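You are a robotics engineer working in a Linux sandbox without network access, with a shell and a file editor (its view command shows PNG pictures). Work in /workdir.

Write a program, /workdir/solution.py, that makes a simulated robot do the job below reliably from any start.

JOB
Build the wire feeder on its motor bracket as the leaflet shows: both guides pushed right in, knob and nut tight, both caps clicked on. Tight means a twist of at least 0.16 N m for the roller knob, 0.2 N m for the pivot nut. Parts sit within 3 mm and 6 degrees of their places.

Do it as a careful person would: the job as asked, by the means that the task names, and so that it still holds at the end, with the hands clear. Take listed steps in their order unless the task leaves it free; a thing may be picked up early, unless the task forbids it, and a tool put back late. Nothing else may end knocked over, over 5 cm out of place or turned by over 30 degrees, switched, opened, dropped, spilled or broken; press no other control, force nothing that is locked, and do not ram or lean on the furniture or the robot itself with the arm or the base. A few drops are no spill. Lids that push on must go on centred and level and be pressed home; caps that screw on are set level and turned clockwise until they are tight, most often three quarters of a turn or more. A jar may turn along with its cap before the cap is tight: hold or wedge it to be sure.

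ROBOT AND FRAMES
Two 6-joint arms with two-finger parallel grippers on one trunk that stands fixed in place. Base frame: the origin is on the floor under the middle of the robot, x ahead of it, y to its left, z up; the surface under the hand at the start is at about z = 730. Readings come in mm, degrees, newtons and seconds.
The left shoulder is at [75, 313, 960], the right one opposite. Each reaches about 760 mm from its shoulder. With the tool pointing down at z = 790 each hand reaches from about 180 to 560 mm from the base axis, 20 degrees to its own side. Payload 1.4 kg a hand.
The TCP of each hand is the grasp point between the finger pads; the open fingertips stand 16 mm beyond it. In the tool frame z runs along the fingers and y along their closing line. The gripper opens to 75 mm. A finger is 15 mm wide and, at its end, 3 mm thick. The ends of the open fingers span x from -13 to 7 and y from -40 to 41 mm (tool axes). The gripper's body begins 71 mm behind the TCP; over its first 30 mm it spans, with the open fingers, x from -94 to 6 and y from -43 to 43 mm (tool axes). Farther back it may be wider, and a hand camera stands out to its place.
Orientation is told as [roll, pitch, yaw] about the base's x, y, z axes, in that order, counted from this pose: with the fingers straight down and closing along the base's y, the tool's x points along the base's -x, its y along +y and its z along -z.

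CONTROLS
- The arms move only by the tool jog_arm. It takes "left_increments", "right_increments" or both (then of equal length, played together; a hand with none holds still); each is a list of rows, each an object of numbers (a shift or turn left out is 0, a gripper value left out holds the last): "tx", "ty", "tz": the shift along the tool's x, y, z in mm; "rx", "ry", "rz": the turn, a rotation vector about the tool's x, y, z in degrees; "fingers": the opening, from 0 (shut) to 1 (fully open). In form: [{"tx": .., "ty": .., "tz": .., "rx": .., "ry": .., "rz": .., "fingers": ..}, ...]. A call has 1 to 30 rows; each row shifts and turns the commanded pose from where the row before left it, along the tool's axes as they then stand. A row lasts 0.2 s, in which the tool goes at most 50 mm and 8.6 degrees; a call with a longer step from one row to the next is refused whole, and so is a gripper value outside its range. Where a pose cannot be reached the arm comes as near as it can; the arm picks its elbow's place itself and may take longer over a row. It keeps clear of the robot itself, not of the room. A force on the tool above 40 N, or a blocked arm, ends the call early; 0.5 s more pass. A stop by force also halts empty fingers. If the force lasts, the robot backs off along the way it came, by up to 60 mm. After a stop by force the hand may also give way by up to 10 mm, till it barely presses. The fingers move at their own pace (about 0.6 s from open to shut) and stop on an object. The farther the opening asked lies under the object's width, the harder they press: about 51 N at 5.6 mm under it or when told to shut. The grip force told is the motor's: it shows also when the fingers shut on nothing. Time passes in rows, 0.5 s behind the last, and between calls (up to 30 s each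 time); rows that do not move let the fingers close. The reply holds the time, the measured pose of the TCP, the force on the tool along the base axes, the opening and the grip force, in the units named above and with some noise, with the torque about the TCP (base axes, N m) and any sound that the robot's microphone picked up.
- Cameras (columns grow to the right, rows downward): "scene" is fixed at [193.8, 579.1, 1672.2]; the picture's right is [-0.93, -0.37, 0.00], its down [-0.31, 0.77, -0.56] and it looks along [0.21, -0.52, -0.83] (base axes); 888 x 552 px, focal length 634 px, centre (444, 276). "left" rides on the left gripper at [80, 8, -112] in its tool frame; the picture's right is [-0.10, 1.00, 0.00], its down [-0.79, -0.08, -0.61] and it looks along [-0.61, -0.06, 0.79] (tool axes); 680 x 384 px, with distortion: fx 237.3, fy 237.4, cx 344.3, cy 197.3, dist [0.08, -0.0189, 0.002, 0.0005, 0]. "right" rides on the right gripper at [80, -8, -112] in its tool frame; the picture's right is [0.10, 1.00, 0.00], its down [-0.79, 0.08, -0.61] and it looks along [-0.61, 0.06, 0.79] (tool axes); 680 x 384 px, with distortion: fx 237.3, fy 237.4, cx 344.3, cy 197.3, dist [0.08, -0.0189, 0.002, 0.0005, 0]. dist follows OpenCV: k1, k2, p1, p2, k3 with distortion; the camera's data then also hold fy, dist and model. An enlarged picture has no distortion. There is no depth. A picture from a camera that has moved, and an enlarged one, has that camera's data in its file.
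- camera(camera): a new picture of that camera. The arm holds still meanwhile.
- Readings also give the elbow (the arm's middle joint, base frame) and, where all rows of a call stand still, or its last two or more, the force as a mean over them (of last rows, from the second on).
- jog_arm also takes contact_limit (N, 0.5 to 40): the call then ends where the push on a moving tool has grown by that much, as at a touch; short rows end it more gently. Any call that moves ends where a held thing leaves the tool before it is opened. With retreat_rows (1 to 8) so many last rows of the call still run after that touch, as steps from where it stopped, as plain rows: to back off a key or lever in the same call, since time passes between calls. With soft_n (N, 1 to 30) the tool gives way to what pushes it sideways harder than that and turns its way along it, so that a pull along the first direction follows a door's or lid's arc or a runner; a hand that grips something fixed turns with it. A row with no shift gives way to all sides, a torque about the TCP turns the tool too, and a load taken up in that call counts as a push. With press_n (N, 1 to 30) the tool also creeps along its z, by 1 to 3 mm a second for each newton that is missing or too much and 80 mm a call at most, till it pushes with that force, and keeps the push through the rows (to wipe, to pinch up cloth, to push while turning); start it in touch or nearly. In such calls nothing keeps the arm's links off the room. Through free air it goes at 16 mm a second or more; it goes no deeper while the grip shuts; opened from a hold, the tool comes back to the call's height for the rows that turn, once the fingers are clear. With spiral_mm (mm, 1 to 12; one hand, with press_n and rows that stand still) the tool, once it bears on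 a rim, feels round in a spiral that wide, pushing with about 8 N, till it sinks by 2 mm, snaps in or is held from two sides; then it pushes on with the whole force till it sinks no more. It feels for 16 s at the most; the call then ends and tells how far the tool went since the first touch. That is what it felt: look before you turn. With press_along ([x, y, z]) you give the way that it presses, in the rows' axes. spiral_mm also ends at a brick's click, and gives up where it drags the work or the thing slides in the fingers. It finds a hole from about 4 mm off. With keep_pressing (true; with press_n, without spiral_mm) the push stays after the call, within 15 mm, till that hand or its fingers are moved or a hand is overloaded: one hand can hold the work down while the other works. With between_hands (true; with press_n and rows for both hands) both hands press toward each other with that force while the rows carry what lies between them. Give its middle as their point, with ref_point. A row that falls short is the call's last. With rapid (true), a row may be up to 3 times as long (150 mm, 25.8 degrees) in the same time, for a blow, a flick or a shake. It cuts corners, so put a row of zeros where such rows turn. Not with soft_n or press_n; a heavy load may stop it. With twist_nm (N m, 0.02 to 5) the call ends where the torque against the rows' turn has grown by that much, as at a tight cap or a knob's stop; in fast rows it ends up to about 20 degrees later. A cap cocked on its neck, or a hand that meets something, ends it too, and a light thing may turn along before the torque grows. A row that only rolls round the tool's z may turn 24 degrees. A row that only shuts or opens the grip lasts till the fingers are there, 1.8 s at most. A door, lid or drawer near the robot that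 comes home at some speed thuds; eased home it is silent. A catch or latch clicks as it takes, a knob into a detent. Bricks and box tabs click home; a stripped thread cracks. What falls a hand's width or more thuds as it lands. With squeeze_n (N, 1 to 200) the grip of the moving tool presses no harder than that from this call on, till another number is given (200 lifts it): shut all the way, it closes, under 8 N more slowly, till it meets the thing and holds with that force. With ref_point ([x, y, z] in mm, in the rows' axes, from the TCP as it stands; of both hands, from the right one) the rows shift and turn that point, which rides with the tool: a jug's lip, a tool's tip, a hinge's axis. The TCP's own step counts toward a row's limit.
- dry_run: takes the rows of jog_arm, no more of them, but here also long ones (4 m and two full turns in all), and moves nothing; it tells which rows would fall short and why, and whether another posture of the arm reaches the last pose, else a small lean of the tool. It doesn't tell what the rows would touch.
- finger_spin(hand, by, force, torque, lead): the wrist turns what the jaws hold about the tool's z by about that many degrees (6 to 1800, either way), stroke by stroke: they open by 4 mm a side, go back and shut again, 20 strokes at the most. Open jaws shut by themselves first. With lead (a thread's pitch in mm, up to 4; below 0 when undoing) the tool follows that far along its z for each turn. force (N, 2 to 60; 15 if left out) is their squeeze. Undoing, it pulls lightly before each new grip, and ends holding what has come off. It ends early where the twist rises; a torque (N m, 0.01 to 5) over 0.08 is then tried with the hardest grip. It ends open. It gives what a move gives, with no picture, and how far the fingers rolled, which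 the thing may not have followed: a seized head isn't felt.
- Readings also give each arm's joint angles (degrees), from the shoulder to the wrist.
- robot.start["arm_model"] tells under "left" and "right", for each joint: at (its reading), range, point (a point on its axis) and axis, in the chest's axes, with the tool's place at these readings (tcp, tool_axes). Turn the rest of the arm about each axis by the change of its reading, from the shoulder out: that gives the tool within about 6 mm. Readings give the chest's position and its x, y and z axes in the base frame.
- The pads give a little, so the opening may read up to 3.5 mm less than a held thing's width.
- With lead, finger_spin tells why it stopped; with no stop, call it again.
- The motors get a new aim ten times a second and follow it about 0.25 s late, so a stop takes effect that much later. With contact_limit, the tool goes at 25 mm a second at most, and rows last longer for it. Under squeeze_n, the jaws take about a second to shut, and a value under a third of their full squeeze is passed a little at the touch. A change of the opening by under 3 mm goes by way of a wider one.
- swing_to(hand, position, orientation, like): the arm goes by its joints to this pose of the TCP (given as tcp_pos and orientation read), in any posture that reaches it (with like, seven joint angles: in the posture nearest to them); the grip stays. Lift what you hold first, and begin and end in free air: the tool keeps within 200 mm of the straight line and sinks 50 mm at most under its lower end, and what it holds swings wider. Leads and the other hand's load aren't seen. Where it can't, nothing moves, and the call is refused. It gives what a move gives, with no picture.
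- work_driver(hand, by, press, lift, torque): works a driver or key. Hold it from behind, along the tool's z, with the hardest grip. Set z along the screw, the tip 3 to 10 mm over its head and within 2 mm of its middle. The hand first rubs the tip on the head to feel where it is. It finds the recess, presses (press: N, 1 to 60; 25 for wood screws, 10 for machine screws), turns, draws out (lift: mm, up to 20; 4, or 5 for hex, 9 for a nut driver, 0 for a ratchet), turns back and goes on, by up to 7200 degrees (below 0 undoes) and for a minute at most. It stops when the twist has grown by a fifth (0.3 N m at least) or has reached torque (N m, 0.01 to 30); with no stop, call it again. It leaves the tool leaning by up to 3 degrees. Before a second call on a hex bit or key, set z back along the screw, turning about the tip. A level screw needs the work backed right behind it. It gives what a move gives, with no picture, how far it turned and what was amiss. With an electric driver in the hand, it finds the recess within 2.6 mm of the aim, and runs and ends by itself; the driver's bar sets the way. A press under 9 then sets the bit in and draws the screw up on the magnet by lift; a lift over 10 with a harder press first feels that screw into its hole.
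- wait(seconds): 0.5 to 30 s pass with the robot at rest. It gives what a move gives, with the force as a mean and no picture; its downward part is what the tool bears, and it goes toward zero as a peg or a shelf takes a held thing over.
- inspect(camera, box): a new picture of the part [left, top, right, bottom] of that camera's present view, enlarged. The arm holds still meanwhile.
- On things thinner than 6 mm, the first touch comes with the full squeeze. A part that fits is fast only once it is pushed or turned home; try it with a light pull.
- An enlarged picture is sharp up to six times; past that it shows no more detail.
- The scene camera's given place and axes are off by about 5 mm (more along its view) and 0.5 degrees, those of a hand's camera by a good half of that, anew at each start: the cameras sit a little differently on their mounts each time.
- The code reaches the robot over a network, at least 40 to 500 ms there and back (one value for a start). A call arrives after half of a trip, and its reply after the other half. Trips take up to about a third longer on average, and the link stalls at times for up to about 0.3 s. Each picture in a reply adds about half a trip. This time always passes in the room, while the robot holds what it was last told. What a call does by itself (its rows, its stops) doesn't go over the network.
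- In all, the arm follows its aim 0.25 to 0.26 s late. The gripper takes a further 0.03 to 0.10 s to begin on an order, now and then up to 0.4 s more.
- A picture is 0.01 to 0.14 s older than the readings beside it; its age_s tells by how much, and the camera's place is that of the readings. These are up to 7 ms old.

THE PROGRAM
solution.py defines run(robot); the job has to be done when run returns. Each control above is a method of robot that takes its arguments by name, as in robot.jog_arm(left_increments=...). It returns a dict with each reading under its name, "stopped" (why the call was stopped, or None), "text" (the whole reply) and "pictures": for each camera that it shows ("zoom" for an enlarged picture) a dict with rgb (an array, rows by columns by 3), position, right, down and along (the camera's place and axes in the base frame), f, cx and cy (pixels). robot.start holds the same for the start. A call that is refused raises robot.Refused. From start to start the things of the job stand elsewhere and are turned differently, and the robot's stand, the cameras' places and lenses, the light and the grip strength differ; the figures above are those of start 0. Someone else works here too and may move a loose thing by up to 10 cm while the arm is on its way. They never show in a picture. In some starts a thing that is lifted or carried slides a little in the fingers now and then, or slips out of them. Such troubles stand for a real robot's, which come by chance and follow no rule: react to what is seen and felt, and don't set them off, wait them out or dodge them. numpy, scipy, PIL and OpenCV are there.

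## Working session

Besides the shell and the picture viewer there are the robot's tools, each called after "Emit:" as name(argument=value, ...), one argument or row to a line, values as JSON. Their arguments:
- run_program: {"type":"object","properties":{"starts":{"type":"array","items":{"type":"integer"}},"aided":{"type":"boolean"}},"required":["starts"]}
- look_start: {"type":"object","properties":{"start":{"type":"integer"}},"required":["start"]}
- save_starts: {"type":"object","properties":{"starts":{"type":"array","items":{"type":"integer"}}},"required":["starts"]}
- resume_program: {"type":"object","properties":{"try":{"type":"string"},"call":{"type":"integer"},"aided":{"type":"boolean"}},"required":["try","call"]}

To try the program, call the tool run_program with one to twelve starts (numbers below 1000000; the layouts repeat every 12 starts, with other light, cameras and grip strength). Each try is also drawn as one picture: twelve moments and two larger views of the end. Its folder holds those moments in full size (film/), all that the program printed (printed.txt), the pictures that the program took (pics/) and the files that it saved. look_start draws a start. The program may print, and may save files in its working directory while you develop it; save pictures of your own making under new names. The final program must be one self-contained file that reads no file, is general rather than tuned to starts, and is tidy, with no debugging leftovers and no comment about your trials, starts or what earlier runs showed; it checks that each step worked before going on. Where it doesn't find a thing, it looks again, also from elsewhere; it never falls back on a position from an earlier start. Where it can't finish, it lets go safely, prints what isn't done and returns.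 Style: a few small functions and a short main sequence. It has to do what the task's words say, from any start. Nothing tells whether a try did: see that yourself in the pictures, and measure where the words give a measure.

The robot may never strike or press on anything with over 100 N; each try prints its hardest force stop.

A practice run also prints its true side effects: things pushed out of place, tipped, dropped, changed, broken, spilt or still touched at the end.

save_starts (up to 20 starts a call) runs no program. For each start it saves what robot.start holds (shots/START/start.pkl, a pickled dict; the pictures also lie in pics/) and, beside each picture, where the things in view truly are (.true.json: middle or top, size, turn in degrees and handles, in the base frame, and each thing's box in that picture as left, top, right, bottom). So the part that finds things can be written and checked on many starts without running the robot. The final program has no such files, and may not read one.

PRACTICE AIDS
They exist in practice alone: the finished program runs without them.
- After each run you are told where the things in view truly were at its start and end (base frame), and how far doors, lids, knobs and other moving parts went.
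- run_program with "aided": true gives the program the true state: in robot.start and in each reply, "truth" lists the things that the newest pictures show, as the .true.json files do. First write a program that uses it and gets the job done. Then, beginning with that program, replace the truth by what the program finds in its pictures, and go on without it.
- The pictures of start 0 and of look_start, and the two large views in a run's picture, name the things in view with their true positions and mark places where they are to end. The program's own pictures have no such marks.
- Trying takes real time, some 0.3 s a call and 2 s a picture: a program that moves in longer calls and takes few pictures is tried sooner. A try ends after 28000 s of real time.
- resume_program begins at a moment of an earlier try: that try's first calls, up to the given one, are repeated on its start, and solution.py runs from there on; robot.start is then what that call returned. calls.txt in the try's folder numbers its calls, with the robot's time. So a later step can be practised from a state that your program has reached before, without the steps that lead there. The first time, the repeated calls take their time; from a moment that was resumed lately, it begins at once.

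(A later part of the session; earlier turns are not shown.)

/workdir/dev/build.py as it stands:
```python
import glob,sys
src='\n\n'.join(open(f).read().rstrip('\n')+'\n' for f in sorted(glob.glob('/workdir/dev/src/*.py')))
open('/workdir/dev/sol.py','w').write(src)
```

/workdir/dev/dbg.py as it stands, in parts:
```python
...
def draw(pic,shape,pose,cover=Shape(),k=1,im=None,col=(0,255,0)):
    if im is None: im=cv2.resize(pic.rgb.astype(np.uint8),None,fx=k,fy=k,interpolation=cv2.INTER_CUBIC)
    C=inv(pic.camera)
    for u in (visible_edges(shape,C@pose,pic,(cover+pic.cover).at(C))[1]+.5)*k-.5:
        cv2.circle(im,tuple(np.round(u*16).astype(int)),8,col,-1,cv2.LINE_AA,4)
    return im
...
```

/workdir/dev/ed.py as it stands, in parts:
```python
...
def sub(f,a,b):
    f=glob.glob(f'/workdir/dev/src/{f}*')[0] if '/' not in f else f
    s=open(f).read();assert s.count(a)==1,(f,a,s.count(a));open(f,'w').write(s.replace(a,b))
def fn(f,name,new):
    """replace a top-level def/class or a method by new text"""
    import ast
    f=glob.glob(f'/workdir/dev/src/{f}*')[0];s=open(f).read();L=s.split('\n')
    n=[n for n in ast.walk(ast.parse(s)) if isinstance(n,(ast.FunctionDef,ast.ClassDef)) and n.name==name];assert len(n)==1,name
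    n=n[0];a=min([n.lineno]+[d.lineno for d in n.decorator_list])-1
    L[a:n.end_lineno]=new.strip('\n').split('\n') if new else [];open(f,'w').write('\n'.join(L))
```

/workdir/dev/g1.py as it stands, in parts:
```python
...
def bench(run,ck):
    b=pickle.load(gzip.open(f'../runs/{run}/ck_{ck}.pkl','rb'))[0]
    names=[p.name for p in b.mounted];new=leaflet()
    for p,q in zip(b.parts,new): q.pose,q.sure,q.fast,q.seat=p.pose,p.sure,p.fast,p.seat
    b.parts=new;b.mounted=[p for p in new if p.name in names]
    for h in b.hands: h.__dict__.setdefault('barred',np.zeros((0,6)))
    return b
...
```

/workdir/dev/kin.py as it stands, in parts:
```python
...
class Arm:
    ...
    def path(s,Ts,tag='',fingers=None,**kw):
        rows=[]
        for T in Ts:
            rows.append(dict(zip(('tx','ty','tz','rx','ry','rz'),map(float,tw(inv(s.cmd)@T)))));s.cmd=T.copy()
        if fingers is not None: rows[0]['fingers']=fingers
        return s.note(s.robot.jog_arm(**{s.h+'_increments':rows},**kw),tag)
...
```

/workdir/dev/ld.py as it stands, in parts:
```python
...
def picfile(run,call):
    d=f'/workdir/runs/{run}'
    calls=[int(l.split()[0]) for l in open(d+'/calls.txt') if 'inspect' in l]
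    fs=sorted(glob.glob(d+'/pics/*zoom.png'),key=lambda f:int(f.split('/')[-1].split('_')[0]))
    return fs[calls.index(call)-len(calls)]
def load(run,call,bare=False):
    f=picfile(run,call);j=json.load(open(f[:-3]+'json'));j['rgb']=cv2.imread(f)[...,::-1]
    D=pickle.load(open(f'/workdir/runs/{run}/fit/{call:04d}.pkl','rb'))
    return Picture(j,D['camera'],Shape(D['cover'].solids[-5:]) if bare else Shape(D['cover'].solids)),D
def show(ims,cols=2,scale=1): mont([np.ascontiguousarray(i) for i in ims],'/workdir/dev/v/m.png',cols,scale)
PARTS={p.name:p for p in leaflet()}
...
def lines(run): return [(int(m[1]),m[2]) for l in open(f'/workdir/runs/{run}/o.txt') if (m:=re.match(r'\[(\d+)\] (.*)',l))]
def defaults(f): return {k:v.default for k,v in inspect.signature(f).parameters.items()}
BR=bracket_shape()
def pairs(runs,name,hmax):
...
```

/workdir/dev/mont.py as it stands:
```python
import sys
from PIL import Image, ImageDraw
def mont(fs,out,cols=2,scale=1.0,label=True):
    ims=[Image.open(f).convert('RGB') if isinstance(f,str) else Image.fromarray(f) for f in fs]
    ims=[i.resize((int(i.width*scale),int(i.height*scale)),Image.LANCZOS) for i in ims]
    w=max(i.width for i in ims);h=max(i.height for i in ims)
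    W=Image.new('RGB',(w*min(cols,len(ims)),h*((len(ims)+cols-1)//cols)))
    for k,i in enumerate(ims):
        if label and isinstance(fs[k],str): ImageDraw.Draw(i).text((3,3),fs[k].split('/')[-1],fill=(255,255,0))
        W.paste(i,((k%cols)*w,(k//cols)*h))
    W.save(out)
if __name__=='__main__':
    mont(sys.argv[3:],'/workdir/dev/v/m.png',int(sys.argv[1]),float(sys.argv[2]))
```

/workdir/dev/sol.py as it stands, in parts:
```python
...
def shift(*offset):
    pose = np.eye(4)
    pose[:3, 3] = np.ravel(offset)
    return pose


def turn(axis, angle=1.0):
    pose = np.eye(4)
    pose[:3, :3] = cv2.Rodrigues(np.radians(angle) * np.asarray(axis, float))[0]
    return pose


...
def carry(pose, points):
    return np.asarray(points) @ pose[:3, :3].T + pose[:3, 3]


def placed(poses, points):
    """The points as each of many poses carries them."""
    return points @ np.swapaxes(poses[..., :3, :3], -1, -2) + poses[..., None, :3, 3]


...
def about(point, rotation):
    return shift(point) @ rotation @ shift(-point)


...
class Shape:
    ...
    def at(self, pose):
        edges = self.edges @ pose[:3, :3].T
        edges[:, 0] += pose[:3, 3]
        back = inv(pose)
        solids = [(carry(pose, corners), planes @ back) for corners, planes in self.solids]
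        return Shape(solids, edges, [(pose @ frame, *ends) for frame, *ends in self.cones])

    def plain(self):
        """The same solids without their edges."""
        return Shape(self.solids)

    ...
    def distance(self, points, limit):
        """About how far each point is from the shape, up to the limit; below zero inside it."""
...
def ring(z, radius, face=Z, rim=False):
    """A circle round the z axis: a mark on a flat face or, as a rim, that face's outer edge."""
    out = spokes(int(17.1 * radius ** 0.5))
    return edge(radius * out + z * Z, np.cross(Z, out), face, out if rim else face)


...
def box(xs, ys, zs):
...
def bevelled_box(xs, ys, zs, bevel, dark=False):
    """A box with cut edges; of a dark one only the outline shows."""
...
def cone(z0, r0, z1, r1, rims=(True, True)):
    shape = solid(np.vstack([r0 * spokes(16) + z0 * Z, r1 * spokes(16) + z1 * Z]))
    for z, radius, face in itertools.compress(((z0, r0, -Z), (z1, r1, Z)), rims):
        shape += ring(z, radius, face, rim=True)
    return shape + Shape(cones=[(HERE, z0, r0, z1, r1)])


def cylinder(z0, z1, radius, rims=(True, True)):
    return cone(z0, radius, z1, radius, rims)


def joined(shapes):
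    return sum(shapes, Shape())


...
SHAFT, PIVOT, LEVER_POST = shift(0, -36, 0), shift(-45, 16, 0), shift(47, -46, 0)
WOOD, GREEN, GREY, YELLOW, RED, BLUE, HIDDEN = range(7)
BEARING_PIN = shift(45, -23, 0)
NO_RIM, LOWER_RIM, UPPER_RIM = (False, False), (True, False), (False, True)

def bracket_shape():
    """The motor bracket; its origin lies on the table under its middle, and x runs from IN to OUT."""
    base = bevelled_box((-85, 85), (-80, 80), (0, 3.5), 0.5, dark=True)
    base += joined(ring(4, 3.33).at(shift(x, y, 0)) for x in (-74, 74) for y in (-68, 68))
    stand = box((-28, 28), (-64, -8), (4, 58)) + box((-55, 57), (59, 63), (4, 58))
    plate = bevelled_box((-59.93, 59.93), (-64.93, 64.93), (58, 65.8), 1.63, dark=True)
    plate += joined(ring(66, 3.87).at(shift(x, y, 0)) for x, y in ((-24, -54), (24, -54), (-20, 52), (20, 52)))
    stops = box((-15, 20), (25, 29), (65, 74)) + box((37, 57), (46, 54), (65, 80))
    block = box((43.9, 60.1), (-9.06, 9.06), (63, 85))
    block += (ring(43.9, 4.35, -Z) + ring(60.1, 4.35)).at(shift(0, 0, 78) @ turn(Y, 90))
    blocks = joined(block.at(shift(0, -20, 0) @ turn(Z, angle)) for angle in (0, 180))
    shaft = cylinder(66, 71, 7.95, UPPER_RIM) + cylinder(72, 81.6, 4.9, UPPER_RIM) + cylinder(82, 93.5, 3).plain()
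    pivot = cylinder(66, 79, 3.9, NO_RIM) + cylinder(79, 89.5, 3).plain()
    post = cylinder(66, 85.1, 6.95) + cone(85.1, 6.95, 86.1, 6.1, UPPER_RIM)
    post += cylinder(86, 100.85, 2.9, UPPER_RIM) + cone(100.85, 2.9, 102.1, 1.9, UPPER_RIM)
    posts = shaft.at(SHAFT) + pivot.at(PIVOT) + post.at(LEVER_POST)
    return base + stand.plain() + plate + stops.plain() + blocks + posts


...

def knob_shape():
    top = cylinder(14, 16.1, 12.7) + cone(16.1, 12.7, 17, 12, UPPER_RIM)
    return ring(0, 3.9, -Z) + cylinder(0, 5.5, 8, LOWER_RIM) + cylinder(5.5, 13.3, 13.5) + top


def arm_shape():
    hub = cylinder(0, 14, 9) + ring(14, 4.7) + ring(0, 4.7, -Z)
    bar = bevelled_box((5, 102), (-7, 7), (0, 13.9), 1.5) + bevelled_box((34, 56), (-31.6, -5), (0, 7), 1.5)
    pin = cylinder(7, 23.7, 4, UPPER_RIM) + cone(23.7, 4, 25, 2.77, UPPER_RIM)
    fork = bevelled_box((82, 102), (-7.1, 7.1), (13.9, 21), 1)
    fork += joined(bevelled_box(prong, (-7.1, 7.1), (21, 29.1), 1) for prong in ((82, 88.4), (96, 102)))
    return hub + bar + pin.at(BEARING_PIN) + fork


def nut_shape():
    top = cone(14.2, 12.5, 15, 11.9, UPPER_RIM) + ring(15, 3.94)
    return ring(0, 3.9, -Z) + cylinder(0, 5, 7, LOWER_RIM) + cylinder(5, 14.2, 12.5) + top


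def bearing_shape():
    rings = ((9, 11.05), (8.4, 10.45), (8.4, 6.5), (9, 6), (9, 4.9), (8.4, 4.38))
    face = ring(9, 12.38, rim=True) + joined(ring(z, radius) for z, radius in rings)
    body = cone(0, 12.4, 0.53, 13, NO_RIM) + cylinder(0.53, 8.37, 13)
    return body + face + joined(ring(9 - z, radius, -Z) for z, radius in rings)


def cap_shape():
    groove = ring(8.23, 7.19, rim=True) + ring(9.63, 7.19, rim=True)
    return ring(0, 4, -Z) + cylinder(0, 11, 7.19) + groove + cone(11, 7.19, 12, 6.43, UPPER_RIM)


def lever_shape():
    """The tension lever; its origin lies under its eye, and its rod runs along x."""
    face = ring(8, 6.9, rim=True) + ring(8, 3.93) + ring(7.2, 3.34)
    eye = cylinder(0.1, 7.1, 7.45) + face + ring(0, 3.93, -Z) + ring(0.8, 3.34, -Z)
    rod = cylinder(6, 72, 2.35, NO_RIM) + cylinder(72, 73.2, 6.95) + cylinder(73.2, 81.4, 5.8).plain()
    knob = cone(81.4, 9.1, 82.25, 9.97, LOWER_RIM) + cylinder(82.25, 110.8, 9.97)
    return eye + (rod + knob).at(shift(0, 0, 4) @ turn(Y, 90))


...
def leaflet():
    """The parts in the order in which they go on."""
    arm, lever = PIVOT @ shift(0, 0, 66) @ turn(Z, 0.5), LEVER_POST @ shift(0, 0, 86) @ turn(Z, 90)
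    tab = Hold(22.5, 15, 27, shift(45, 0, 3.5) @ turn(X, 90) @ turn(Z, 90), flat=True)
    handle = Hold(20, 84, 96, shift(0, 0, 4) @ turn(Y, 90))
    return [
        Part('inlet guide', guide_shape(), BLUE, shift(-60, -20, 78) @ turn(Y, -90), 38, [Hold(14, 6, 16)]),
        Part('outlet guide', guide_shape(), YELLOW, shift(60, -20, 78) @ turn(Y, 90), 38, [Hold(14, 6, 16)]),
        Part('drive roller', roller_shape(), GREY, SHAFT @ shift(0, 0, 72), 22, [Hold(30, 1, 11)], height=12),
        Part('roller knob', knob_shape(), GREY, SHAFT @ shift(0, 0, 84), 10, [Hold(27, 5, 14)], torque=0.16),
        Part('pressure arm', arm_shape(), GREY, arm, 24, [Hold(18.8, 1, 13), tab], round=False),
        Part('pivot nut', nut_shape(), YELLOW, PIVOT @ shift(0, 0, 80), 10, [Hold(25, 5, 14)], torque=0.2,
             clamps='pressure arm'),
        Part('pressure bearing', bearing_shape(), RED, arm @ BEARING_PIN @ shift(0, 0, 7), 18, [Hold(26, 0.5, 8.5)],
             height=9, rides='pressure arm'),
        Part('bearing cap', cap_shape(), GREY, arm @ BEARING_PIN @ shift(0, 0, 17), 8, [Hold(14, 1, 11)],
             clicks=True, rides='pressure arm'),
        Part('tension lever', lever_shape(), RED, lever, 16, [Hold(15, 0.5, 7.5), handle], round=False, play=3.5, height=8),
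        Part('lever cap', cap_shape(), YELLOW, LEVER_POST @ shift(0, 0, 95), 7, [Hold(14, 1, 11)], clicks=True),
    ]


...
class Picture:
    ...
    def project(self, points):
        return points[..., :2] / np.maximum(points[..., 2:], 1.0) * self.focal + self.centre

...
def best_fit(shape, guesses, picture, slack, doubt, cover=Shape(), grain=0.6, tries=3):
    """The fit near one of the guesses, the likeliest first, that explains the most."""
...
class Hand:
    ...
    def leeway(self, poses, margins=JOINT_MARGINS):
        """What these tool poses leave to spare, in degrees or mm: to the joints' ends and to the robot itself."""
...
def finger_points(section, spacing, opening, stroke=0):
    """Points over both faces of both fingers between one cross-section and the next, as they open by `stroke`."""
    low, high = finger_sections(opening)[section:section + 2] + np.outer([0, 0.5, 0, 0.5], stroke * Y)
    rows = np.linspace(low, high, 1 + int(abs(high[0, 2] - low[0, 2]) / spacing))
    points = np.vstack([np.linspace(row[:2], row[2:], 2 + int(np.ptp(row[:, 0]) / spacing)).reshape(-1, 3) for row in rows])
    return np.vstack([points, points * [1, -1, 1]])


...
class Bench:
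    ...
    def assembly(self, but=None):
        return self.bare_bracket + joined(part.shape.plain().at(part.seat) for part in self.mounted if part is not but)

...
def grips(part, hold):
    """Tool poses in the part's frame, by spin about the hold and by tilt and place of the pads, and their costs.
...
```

View /workdir/dev/v/m.png

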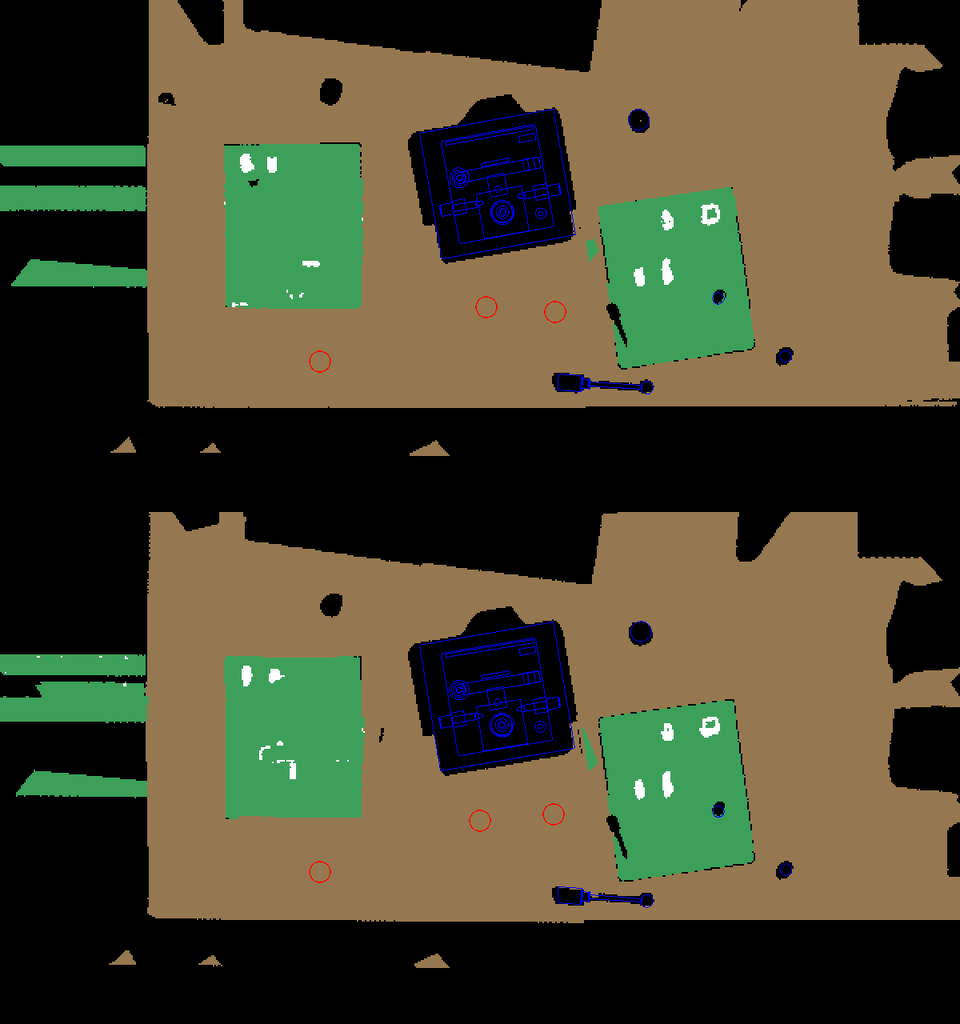

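```bash
cd /workdir/dev; cat > c3.py <<'E'
from g1 import *
run,ck=sys.argv[1],int(sys.argv[2]);pi=int(sys.argv[3])
b=bench(run,ck);p=b.parts[pi];tools,prices=grips(p,p.holds[0])
ob=b.assembly().at(b.bracket)
poses=(b.bracket@p.seat@tools).reshape(24,48,6,4,4)[:,18:29,int(sys.argv[4]) if len(sys.argv)>4 else 5]
print('tilts',np.arange(-180,180,7.5)[18:29])
for h in b.hands:
    print(h.name,h.offsets)
    L=h.leeway(poses)
    before=h.leeway(shift(0,0,p.travel+15)@poses)
    g=[ob.distance(placed(poses,pts),a).min(-1) for pts,a in ((finger_points(0,5,p.width,6),5),(BODY_POINTS,15),(SIGHT_POINTS,5))]
    for s in range(24):
        if (L[s]>-8).any(): print(s*15,' | '.join(f'{L[s,t]:3.0f} {before[s,t]:3.0f} {g[0][s,t]:4.1f} {g[1][s,t]:2.0f} {g[2][s,t]:2.0f}' if L[s,t]>-10 else ' '*18 for t in range(1,9)))
E
python3 c3.py 041_start67 809 6
```

```text
tilts [-45.  -37.5 -30.  -22.5 -15.   -7.5   0.    7.5  15.   22.5  30. ]
left [ 0.14 -0.03  0.47  0.66  0.57  0.13]
0  35  31 -3.6  4  5 |  24  19 -3.7  4  5 |   8   1 -3.7  3  5 |                    |                    |                    |                    |                   
15  43  40 -5.2 -0  5 |  31  27 -4.3 -1  5 |  15   9 -3.4  0  5 |                    |                    |                    |                    |                   
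30  48  45 -4.8 -1  5 |  35  31 -4.3 -1  5 |  18  13 -3.5  0  5 |                    |                    |                    |                    |                   
45  49  46 -2.5 -1  5 |  36  32 -3.2 -1  5 |  19  14 -1.3  0  5 |                    |                    |                    |                    |                   
60  47  44 -2.5 -1  2 |  34  30 -2.7 -1  2 |  17  12 -0.7  0  2 |                    |                    |                    |                    |                   
75  41  38 -0.7 -1 -2 |  29  25 -0.6 -1 -2 |  13   7  1.9  1 -2 |                    |                    |                    |                    |                   
90  32  28  2.7  0 -2 |  21  16  3.0  2 -2 |   6  -2  3.4  4 -2 |                    |                    |                    |                    |                   
105  16  11 -0.6 -1 -2 |   7   0 -0.7 -1 -2 |  -8 -90  1.9  1 -2 |                    |                    |                    |                    |                   
150                    |                    |                    |                    |                    |                    |                    |  -8 -90 -4.3  2  5
165                    |                    |                    |                    |                    |                    |  -1  -1 -4.6  5  5 |   1   1 -5.0  1  5
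285                    |                    |                    |                    |                    |                    |   2  -7 -2.1  0  5 |   5   5 -3.7 -1  5
330  -4 -15 -2.7 11  0 |                    |                    |                    |                    |                    |                    |                   
345  21  17 -4.0  5  0 |  12   6 -3.9  5  5 |  -3 -16 -4.4  5  5 |                    |                    |                    |                    |                   
right [-0.12 -0.1   0.6  -1.34 -0.61 -0.76]
0                    |                    |                    |                    |                    |  -0 -10 -3.8  5  5 |   8   2 -3.9  3  5 |  14   9 -3.6  2  5
30  -5 -19 -4.8 -1  5 |  -6 -90 -4.3 -1  5 |                    |                    |                    |                    |                    |                   
45  21  17 -2.5 -1  5 |  15   9 -3.2 -1  5 |   6  -1 -1.3  0  5 |  -7 -90 -1.7  2  5 |                    |                    |                    |                   
60  36  33 -2.5 -1  2 |  27  23 -2.7 -1  2 |  16  10 -0.7  0  2 |  -0 -11  1.2  3  2 |                    |                    |                    |                   
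75  46  43 -0.7 -1 -2 |  35  32 -0.6 -1 -2 |  22  17  1.9  1 -2 |   4  -5  2.9  4  0 |                    |                    |                    |                   
90  52  49  2.7  0 -2 |  40  37  3.0  2 -2 |  26  22  3.4  4 -2 |   6  -2  3.9  7  0 |                    |                    |                    |                   
105  55  52 -0.6 -1 -2 |  43  39 -0.7 -1 -2 |  28  23  1.9  1 -2 |   7  -0  2.9  4  0 |                    |                    |                    |                   
120  54  52 -2.5 -1  2 |  42  39 -2.7 -1  2 |  28  23 -0.8  0  2 |   7  -0  1.2  3  2 |                    |                    |                    |                   
135  51  48 -2.5 -1  2 |  39  36 -3.2 -1  5 |  25  21 -1.3  0  5 |   6  -2 -1.7  2  5 |                    |                    |                    |                   
150  44  41 -4.8 -1  5 |  34  30 -4.3 -1  5 |  21  16 -3.4  0  5 |   3  -6 -2.9  2  5 |                    |                    |                    |                   
165  33  30 -5.2 -0  5 |  25  20 -4.3 -1  5 |  14   8 -3.5  0  5 |  -2 -13 -3.6  2  5 |                    |                    |                    |                   
180  17  12 -3.6  4  5 |  11   5 -3.7  4  5 |   4  -5 -3.7  3  5 |  -9 -90 -3.8  2  5 |                    |                    |                    |                   
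210                    |                    |                    |                    |                    |                    |  -7 -90 -3.3  2  5 |  -5 -17 -3.8 -0  5
225                    |                    |                    |                    |                    |   2  -7 -3.4  5  5 |   7   6 -2.7  2  5 |   9   9 -3.9 -1  5
240                    |                    |                    |                    |                    |                    |  -9  -9 -2.1  0  5 |  -7  -7 -3.7 -1  5
345                    |                    |                    |                    |                    |  -6  -6 -3.8  5  5 |  -4  -4 -3.9  3  5 |  -2  -2 -3.9  2  5
```

```bash
cd /workdir/dev; cat q5.py; cat t4.py; cat ds.py e2.py e3.py; python3 - <<'E'
from ld import *
for d in sorted(glob.glob('../runs/03[5-9]*')+glob.glob('../runs/04*')):
    r=d.split('/')[-1]
    if not os.path.exists(d+'/o.txt'): continue
    L=lines(r);on=False
    for c,l in L:
        if l.startswith('CHECKPOINT inlet'): on=True
        if on and l.startswith('bracket'):
            v=np.array(l.split('[')[1].split(']')[0].split(),float);q=float(l.split()[-1])
            if norm(v[:3])>14 or q<0.45: print(r,c,l)
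E
```

```text
from g1 import *
import resource
run=sys.argv[1]
for d in sorted(glob.glob(f'/workdir/runs/{run}_*')):
    r=d.split('/')[-1];seen=set();out=[]
    sol.log=lambda *a:out.append(f'{a[1].split()[-1][:3]} {a[2]:.0f}{"*" if a[2]<a[4]-.01 else ""} {a[9]}/{a[11]:.0f}/{a[12]}{"H" if a[14] else ""}')
    tm=0
    for c,l in lines(r):
        n=[k for k in PARTS if l.startswith('CHECKPOINT '+k)]
        if n and n[0] not in seen:
            seen.add(n[0]);b=bench(r,c)
            p=b.parts[list(PARTS).index(n[0])]
            if p.pose is None: continue
            t=time.process_time()
            try: Routes(b,p).first_grip()
            except Trouble: pass
            tm=max(tm,time.process_time()-t)
    print(r[-2:],' | '.join(out),f'{tm:.1f}s',resource.getrusage(0).ru_maxrss//1000,'MB')
from ld import *
for d in sorted(glob.glob('/workdir/runs/03[0-7]_*')+glob.glob('/workdir/runs/04*')):
    r=d.split('/')[-1];p=None
    if not os.path.exists(d+'/jog.txt'): continue
    J=[json.loads(l) for l in open(d+'/jog.txt')];cl=None
    B=np.array(tr.truth(int(r.split('start')[1].split('_')[0])%12)['feed motor bracket']['centre'])
    for c,l in lines(r):
        if l.startswith('CHECKPOINT'): p=' '.join(l.split()[1:3])
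        if l.startswith('closed'): cl=c
        if cl and l.startswith('TROUBLE') and ('left the tool' in l or 'slipped' in l):
            j=[j for j in J if j[0]<=c][-1];root=np.array([60,300*(1 if j[1]=='left' else -1),960.]);P=tool_pose(root,np.array(j[6]))[:3,3]
            print(r,p,'calls after closing',c-cl,'height',round(P[2]-730),'from bracket',round(norm((P-B)[:2])));cl=None
"""dataset of close views of loose parts"""
from ld import *
def dataset(prefixes):
    out=[]
    for run in sorted(r.split('/')[-1] for p in prefixes for r in glob.glob(f'/workdir/runs/{p}_*')):
        T=tr.truth(int(run.split('start')[1])%12);touched=set();cur=None
        for c,l in lines(run):
            if l.startswith('CHECKPOINT'): cur=([k for k in PARTS if k in l] or [None])[0]
            if l.startswith(('closed','at grip')) or 'not where' in l or 'has moved' in l: touched.add(cur)
            if not l.startswith(('blob','loose')): continue
            place=np.array(re.search(r'\[([^\]]*)\]',l)[1].split(),float)
            names=[k for k in PARTS if k in l];kind=l.split()[0]
            if kind=='loose':
                if names[0] in touched or float(l.split()[-1])<.2: continue
                D=pickle.load(open(f'/workdir/runs/{run}/fit/{c:04d}.pkl','rb'));place=carry(D['T'],PARTS[names[0]].mark)
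            elif cur: 
                if not (run=='037_start40' and c in(823,)): continue
            true=[k for k in PARTS if k in T and norm(place[:2]-T[k]['centre'][:2])<14+PARTS[k].size*.45]
            true.sort(key=lambda k:norm(place[:2]-T[k]['centre'][:2]))
            true=true[0] if true else None
            if kind=='blob' and 'drive roller' in names: names.append('pressure bearing')
            out.append(dict(run=run,call=c,kind=kind,place=place,names=names,true=true,tilt=T[true]['tilt'] if true else None))
    return out
if __name__=='__main__':
    D=dataset(['037','040']);pickle.dump(D,open('ds.pkl','wb'))
    import collections
    print(len(D),collections.Counter((d['kind'],d['true'] in d['names']) for d in D))
    for n in PARTS: print(n,[tr.truth(l).get(n,{}).get('tilt') for l in range(12)])
from ld import *
import importlib.util,multiprocessing
tag=sys.argv[1]
if tag=='old':
    sp=importlib.util.spec_from_file_location('o','old/sol_040.py');M=importlib.util.module_from_spec(sp);sys.modules['o']=M;sp.loader.exec_module(M)
else: M=sol
PP={p.name:p for p in M.leaflet()}
def job(d):
    p,D=load(d['run'],d['call']);cov=Shape(p.cover.solids[:-5]);p.cover=Shape(p.cover.solids[-5:])
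    col=M.colour_map(p,cov)
    return {n:M.recognise(PP[n],p,col,cov,d['place'],TABLE+5) for n in d['names']}
import time;t0=time.time()
D=[d for d in pickle.load(open('ds.pkl','rb')) if d['run'].startswith('040')]
with multiprocessing.Pool(2) as P: R=P.map(job,D,4)
pickle.dump((D,R),open(f'e2_{tag}.pkl','wb'))

print(tag,len(D),time.time()-t0)
from ld import *
for tag in sys.argv[1:]:
    D,R=pickle.load(open(f'e2_{tag}.pkl','rb'));print('==',tag)
    for n in PARTS:
        t=[(r[n][1],d,r[n][0]) for d,r in zip(D,R) if n in r and d['true']==n];f=sorted([r[n][1] for d,r in zip(D,R) if n in r and d['true']!=n])
        e=np.array([abs(angle_between(T[:3,2],Z)-(d['tilt'] if 'guide' not in n else 84)) for s,d,T in t if s>.3])
        print(f'{n:17}',len(t),'true',np.sort([x[0] for x in t])[[0,1,2,3,len(t)//2]],'false',np.array(f[-4:]),'tilt err',np.sort(e)[[len(e)//2,-4,-3,-2,-1]].round(0))
```

```bash
cd /workdir/dev; python3 t4.py; cat ed.py; ls ../runs | tail -50 | tr '\n' ' '; df -h /workdir | tail -1; python3 - <<'E'
from ld import *
r='041_start64'
print([ (c,l[:60]) for c,l in lines(r) if 856<c<940])
d=f'/workdir/runs/{r}'
calls=[int(l.split()[0]) for l in open(d+'/calls.txt') if 'inspect' in l]
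cs=[c for c in calls if 858<c<900]
print(cs)
show([cv2.imread(picfile(r,c))[...,::-1] for c in (859,863,867,872,876,881,885,890)],2,1)
E
```

```text
034_start6 pivot nut calls after closing 3 height 143 from bracket 170
035_start29 outlet guide calls after closing 1 height 58 from bracket 181
035_start30 tension lever calls after closing 1 height 49 from bracket 246
037_start41 pressure arm calls after closing 3 height 148 from bracket 334
037_start41 pressure arm calls after closing 1 height 53 from bracket 423
037_start41 pivot nut calls after closing 3 height 142 from bracket 139
037_start47 tension lever calls after closing 4 height 76 from bracket 309
040_start49 outlet guide calls after closing 3 height 142 from bracket 249
040_start55 pressure arm calls after closing 4 height 46 from bracket 412
041_start60 pivot nut calls after closing 3 height 145 from bracket 47
041_start66 outlet guide calls after closing 1 height 54 from bracket 145
041_start70 drive roller calls after closing 3 height 141 from bracket 150
041_start70 tension lever calls after closing 4 height 157 from bracket 155
041_start71 tension lever calls after closing 1 height 54 from bracket 199
import glob
def sub(f,a,b):
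    f=glob.glob(f'/workdir/dev/src/{f}*')[0] if '/' not in f else f
    s=open(f).read();assert s.count(a)==1,(f,a,s.count(a));open(f,'w').write(s.replace(a,b))
def fn(f,name,new):
    """replace a top-level def/class or a method by new text"""
    import ast
    f=glob.glob(f'/workdir/dev/src/{f}*')[0];s=open(f).read();L=s.split('\n')
    n=[n for n in ast.walk(ast.parse(s)) if isinstance(n,(ast.FunctionDef,ast.ClassDef)) and n.name==name];assert len(n)==1,name
    n=n[0];a=min([n.lineno]+[d.lineno for d in n.decorator_list])-1
    L[a:n.end_lineno]=new.strip('\n').split('\n') if new else [];open(f,'w').write('\n'.join(L))
035_start25 035_start26 035_start27 035_start28 035_start29 035_start30 035_start31 035_start32 035_start33 035_start34 035_start35 036_start26 037_start36 037_start37 037_start38 037_start39 037_start40 037_start41 037_start42 037_start43 037_start44 037_start45 037_start46 037_start47 038_start43 039_start47 040_start48 040_start49 040_start50 040_start51 040_start52 040_start53 040_start54 040_start55 040_start56 040_start57 040_start58 040_start59 041_start60 041_start61 041_start62 041_start63 041_start64 041_start65 041_start66 041_start67 041_start68 041_start69 041_start70 041_start71 /dev/vda        252G   18G   64G  22% /
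[(858, 'CHECKPOINT bearing cap t 1200.80 cpu 125.20'), (859, 'bracket right [-2.88  3.47  4.93  0.52  0.65 -0.08] 0.86'), (859, 'swing pressure arm [-0.26  0.09  0.3  -0.06  0.06 -0.32] 0.7'), (860, 'seated bearing cap [-3.07  0.25 -2.24 -0.19  0.04 -0.  ] 0.4'), (863, 'bracket right [-0.31  0.27 -0.37 -0.   -0.05  0.06] 0.84'), (863, 'swing pressure arm [-0.17  0.2   0.25 -0.11  0.03 -0.34] 0.7'), (864, 'seated bearing cap [-1.07 -2.93 -1.05 -0.06 -0.23 -0.  ] 0.4'), (867, 'bracket right [-0.19  0.78 -0.03  0.14  0.03  0.01] 0.78'), (867, 'swing pressure arm [-0.06  0.27  0.1   0.07 -0.09 -0.33] 0.4'), (868, 'seated bearing cap [-0.06  0.   -0.22 -0.28 -0.32 -0.  ] 0.3'), (872, 'bracket right [ 2.   -0.02 -0.12 -0.16  0.03 -0.44] 0.85'), (872, 'swing pressure arm [-0.35  0.13  0.26 -0.15 -0.11 -0.37] 0.7'), (873, 'seated bearing cap [ 0.68 -3.08 -2.93  0.24  0.1   0.  ] 0.3'), (877, "blob [180.86 -54.83 744.  ] [('bearing cap', 0.02)]"), (878, "blob [ 605.81 -229.08  744.  ] [('bearing cap', 0.09)]"), (882, "blob [ 186.37 -158.41  744.  ] [('bearing cap', 0.01)]"), (886, "blob [ 185.53 -162.78  744.  ] [('bearing cap', 0.0)]"), (891, "blob [ 184.24 -100.41  744.  ] [('bearing cap', 0.0)]"), (892, "blob [605.4  -72.75 744.  ] [('bearing cap', 0.1)]"), (908, "blob [286.33  -4.58 744.  ] [('bearing cap', 0.11)]"), (909, "blob [341.58  -0.44 744.  ] [('bearing cap', 0.0)]"), (913, "blob [342.28   0.71 744.  ] [('bearing cap', 0.12)]"), (917, 'TROUBLE the bearing cap is not to be found'), (917, 'CHECKPOINT bearing cap t 1290.90 cpu 133.94'), (921, 'bracket right [-0.66  0.68  0.11  0.1  -0.2   0.29] 0.86'), (921, 'swing pressure arm [-0.15  0.3  -0.16 -0.19 -0.03 -0.31] 0.6'), (922, 'seated bearing cap [ 0.1  -0.07 -0.42 -0.03 -0.03 -0.  ] 0.3'), (925, 'bracket right [-1.21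 -0.79  0.    0.03  0.09  0.14] 0.77'), (925, 'swing pressure arm [-0.06  0.3   0.02  0.05 -0.09 -0.37] 0.4'), (926, 'seated bearing cap [-0.07  0.03 -0.31 -0.28 -0.2  -0.  ] 0.4'), (930, 'bracket right [ 1.56  0.02 -0.21 -0.18  0.12 -0.37] 0.88'), (930, 'swing pressure arm [-0.25  0.14  0.17 -0.21 -0.07 -0.34] 0.7'), (931, 'seated bearing cap [-3.07  0.21  0.94  0.13  0.27 -0.  ] 0.4'), (935, "blob [180.99 -55.39 744.  ] [('bearing cap', 0.03)]"), (936, "blob [ 605.6  -228.45  744.  ] [('bearing cap', 0.07)]")]
[859, 860, 863, 864, 867, 868, 872, 873, 876, 877, 878, 881, 882, 885, 886, 890, 891, 892, 896, 897, 899]
```

View /workdir/dev/v/m.png

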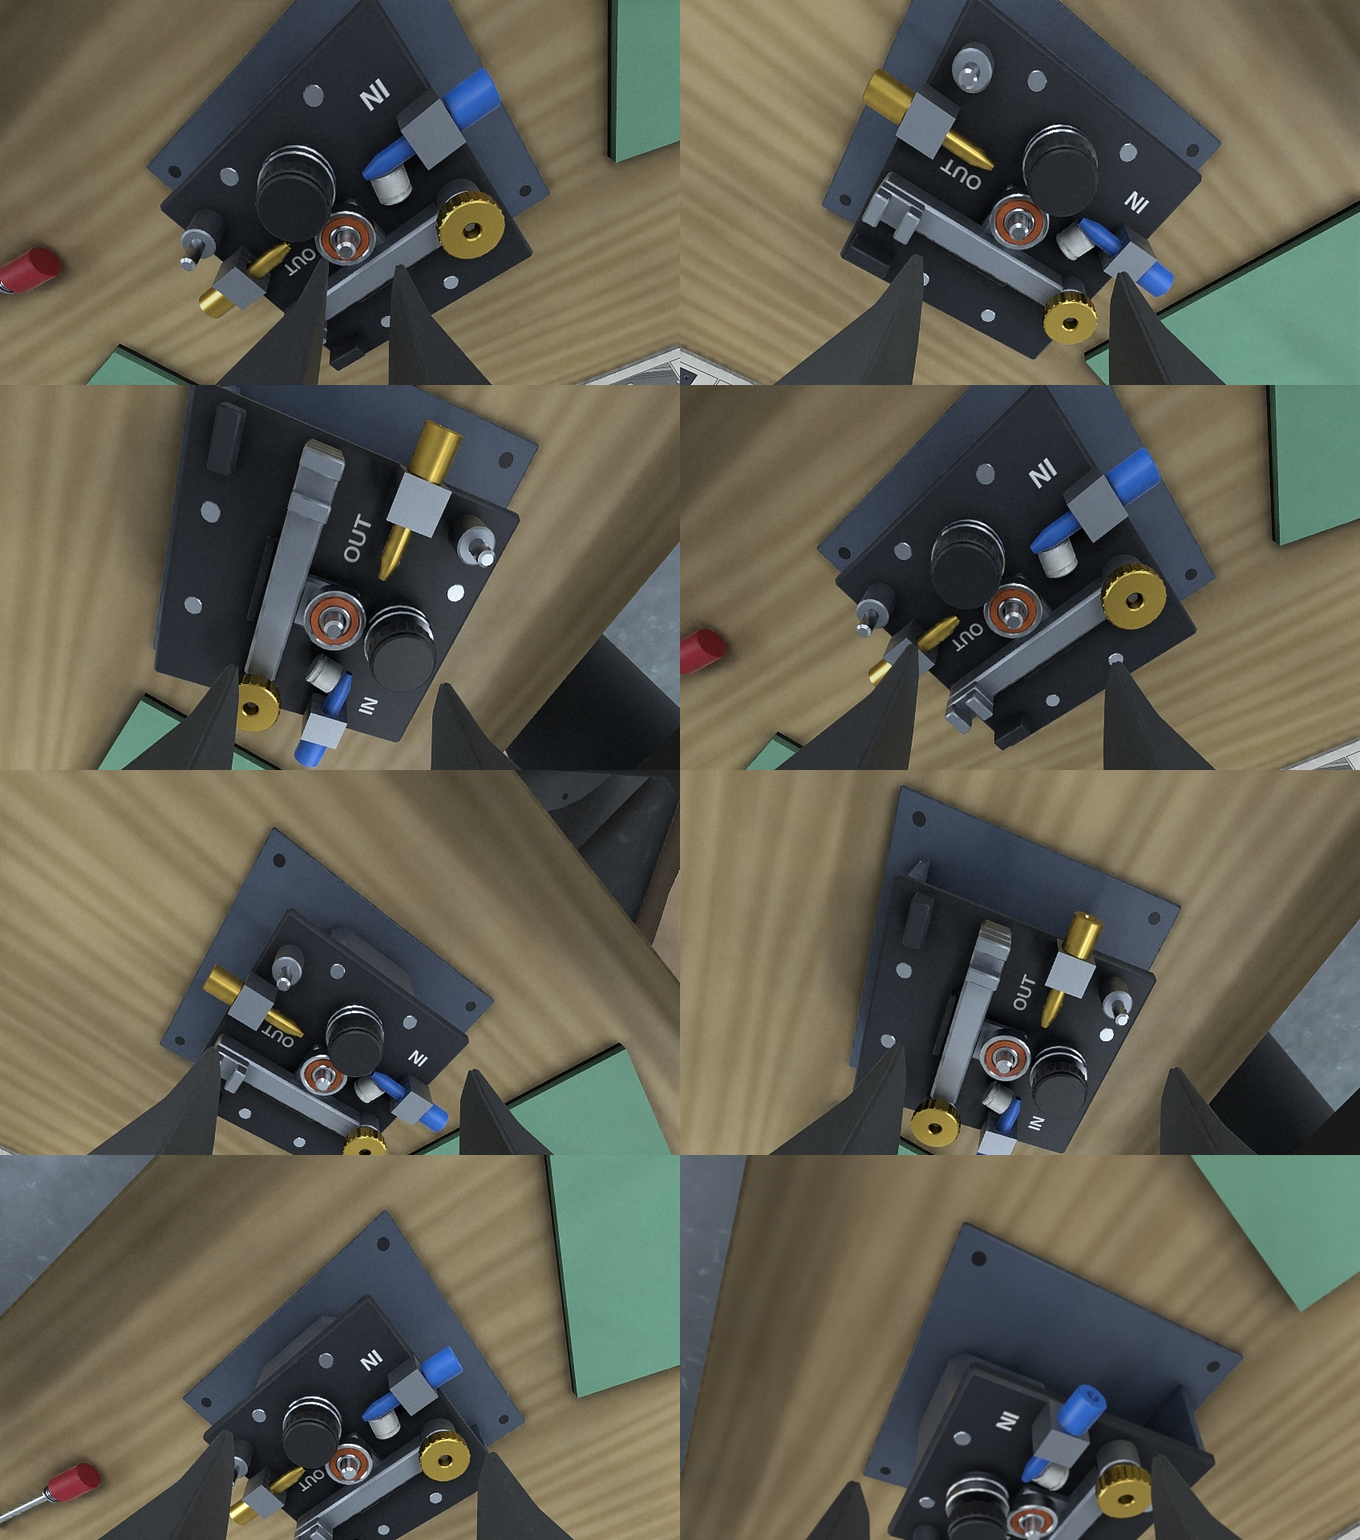

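```bash
cd /workdir/dev; python3 - <<'E'
from ld import *
import collections
Q=collections.defaultdict(list);ims=[]
for d in sorted(glob.glob('../runs/03[4-9]*')+glob.glob('../runs/04*')):
    r=d.split('/')[-1]
    if not os.path.exists(d+'/o.txt'): continue
    for c,l in lines(r):
        n=[k for k in PARTS if k in l]
        if l.startswith('seated') and r[:3] in('040','041') and not(r=='041_start64' and c>857): Q[n[0]].append(float(l.split()[-1]))
        if l.startswith('loose') and n[0] in('pivot nut','roller knob','lever cap','drive roller'):
            z=float(l.split(']')[1].split()[-1])
            if z<.3 and float(l.split()[-1])>.3: print(r,c,l);ims.append(cv2.imread(f'{d}/fit/{c:04d}.jpg')[...,::-1])
for n in Q: print(n,len(Q[n]),np.sort(Q[n])[:6],np.median(Q[n]))
show(ims[:8],2,1)
E
```

```text
041_start60 678 loose pivot nut [539.19 172.82 741.74] [ 0.7   0.71 -0.01] moved [ 1.85  4.87 -2.75] 0.60
041_start70 280 loose roller knob [383.44 182.95 755.52] [-0.01  0.   -1.  ] moved [-1.71 -1.29 -0.44] 0.63
041_start70 302 loose roller knob [376.98 232.41 757.44] [ 0.01  1.   -0.02] moved [-2.58 -2.03 -0.33] 0.57
inlet guide 48 [0.67 0.67 0.68 0.69 0.69 0.69] 0.78
outlet guide 58 [0.5  0.53 0.55 0.56 0.56 0.56] 0.675
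drive roller 24 [0.73 0.73 0.74 0.75 0.76 0.77] 0.8
roller knob 268 [0.41 0.49 0.51 0.51 0.54 0.57] 0.7
pressure arm 23 [0.6  0.61 0.63 0.63 0.63 0.63] 0.67
pivot nut 295 [0.69 0.69 0.7  0.71 0.71 0.71] 0.83
pressure bearing 22 [0.85 0.85 0.86 0.86 0.86 0.87] 0.895
bearing cap 23 [0.81 0.81 0.83 0.84 0.86 0.87] 0.89
tension lever 38 [0.16 0.23 0.24 0.25 0.53 0.57] 0.65
lever cap 20 [0.74 0.77 0.78 0.79 0.81 0.81] 0.84
```

View /workdir/dev/v/m.png

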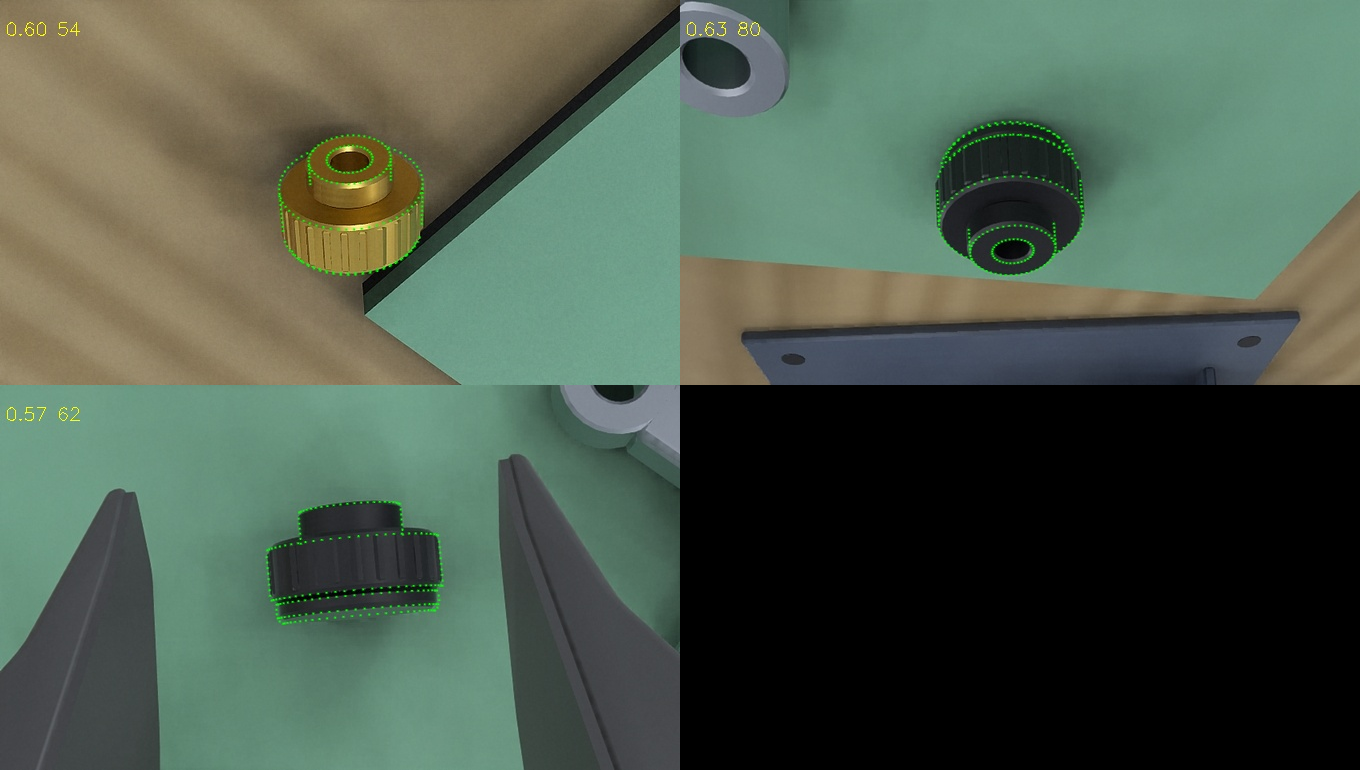

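```bash
cd /workdir/dev; cp -r src old/src_041; cp sol.py old/sol_041.py; python3 - <<'E'
from ed import *
sub('20_','WOOD, GREEN, GREY, YELLOW, RED, BLUE, HIDDEN = range(7)','WOOD, GREEN, GREY, YELLOW, RED, BLUE, DARK, HIDDEN = range(8)')
fn('20_','bracket_shape','''
def plates_shape():
    """The dark body of the bracket; its origin lies on the table under its middle, and x runs from IN to OUT."""
    base = bevelled_box((-85, 85), (-80, 80), (0, 3.5), 0.5, dark=True)
    base += joined(ring(4, 3.33).at(shift(x, y, 0)) for x in (-74, 74) for y in (-68, 68))
    stand = box((-28, 28), (-64, -8), (4, 58)) + box((-55, 57), (59, 63), (4, 58))
    plate = bevelled_box((-59.93, 59.93), (-64.93, 64.93), (58, 65.8), 1.63, dark=True)
    plate += joined(ring(66, 3.87).at(shift(x, y, 0)) for x, y in ((-24, -54), (24, -54), (-20, 52), (20, 52)))
    stops = box((-15, 20), (25, 29), (65, 74)) + box((37, 57), (46, 54), (65, 80))
    return base + stand.plain() + plate + stops.plain()


def fittings_shape():
    """The guide blocks and the posts on the bracket."""
    block = box((43.9, 60.1), (-9.06, 9.06), (63, 85))
    block += (ring(43.9, 4.35, -Z) + ring(60.1, 4.35)).at(shift(0, 0, 78) @ turn(Y, 90))
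    blocks = joined(block.at(shift(0, -20, 0) @ turn(Z, angle)) for angle in (0, 180))
    shaft = cylinder(66, 71, 7.95, UPPER_RIM) + cylinder(72, 81.6, 4.9, UPPER_RIM) + cylinder(82, 93.5, 3).plain()
    pivot = cylinder(66, 79, 3.9, NO_RIM) + cylinder(79, 89.5, 3).plain()
    post = cylinder(66, 85.1, 6.95) + cone(85.1, 6.95, 86.1, 6.1, UPPER_RIM)
    post += cylinder(86, 100.85, 2.9, UPPER_RIM) + cone(100.85, 2.9, 102.1, 1.9, UPPER_RIM)
    return blocks + shaft.at(SHAFT) + pivot.at(PIVOT) + post.at(LEVER_POST)


def underside(*circles):
    return joined(ring(z, radius, -Z) for z, radius in circles)
''')
fn('20_','knob_shape','''
def knob_shape():
    top = cylinder(14, 16.1, 12.7) + cone(16.1, 12.7, 17, 12, UPPER_RIM)
    return underside((0, 3.9), (5.1, 12.7)) + cylinder(0, 5.5, 8, LOWER_RIM) + cylinder(5.5, 13.3, 13.5) + top
''')
fn('20_','nut_shape','''
def nut_shape():
    top = cone(14.2, 12.5, 15, 11.9, UPPER_RIM) + ring(15, 3.94)
    return underside((0, 3.9), (4.6, 11.8)) + cylinder(0, 5, 7, LOWER_RIM) + cylinder(5, 14.2, 12.5) + top
''')
fn('20_','cap_shape','''
def cap_shape(bore):
    groove = ring(8.23, 7.19, rim=True) + ring(9.63, 7.19, rim=True)
    mouth = underside((-0.7, 6.6), (-0.7, bore + 0.55), (0.2, bore))
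    return mouth + cylinder(0, 11, 7.19) + groove + cone(11, 7.19, 12, 6.43, UPPER_RIM)
''')
sub('20_','hub = cylinder(0, 14, 9) + ring(14, 4.7) + ring(0, 4.7, -Z)','hub = cylinder(0, 14, 9) + ring(14, 4.7) + underside((0, 4.7))')
sub('20_','face + ring(0, 3.93, -Z) + ring(0.8, 3.34, -Z)','face + underside((0, 3.93), (0.8, 3.34))')
sub('20_','joined(ring(9 - z, radius, -Z) for z, radius in rings)','underside(*((9 - z, radius) for z, radius in rings))')
sub('20_',"'bearing cap', cap_shape()","'bearing cap', cap_shape(4.2)")
sub('20_',"'lever cap', cap_shape()","'lever cap', cap_shape(3.2)")
E
python3 build.py; sed -i 's/^BR=bracket_shape()/BR=plates_shape()+fittings_shape()/' ld.py
cat > c1.py <<'E'
from ld import *
ims=[]
def go(r,c,name,flip):
    p,D=load(r,c);P=PARTS[name];F=about(P.middle,turn(X,180))
    a=best_fit(P.shape,[D['T']],p,3,(4,4,4,5,5,.001));b=best_fit(P.shape,[D['T']@F],p,5,(4,4,4,5,5,.001))
    print(r,c,name,'should flip' if flip else '',np.array(a[1:]),np.array(b[1:]))
    T=(b if flip else a)[0];u=(p.project(carry(inv(p.camera)@T,P.middle))*2).astype(int).clip(250,[1110,518])
    ims.append(draw(p,P.shape,T,k=2)[u[1]-250:u[1]+250,u[0]-250:u[0]+250])
for c in (760,762,770): go('041_start64',c,'bearing cap',1)
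go('041_start60',678,'pivot nut',0);go('041_start70',280,'roller knob',0);go('041_start70',282,'roller knob',0)
show(ims,3,1)
E
python3 c1.py
```

```text
041_start64 760 bearing cap should flip [ 0.94 69.58] [ 0.74 67.94]
041_start64 762 bearing cap should flip [ 0.73 46.46] [ 0.87 91.52]
041_start64 770 bearing cap should flip [ 0.71 44.67] [ 0.86 77.78]
041_start60 678 pivot nut  [ 0.57 66.74] [ 0.47 42.7 ]
041_start70 280 roller knob  [ 0.62 93.38] [ 0.39 25.17]
041_start70 282 roller knob  [ 0.62 84.01] [ 0.4  32.77]
```

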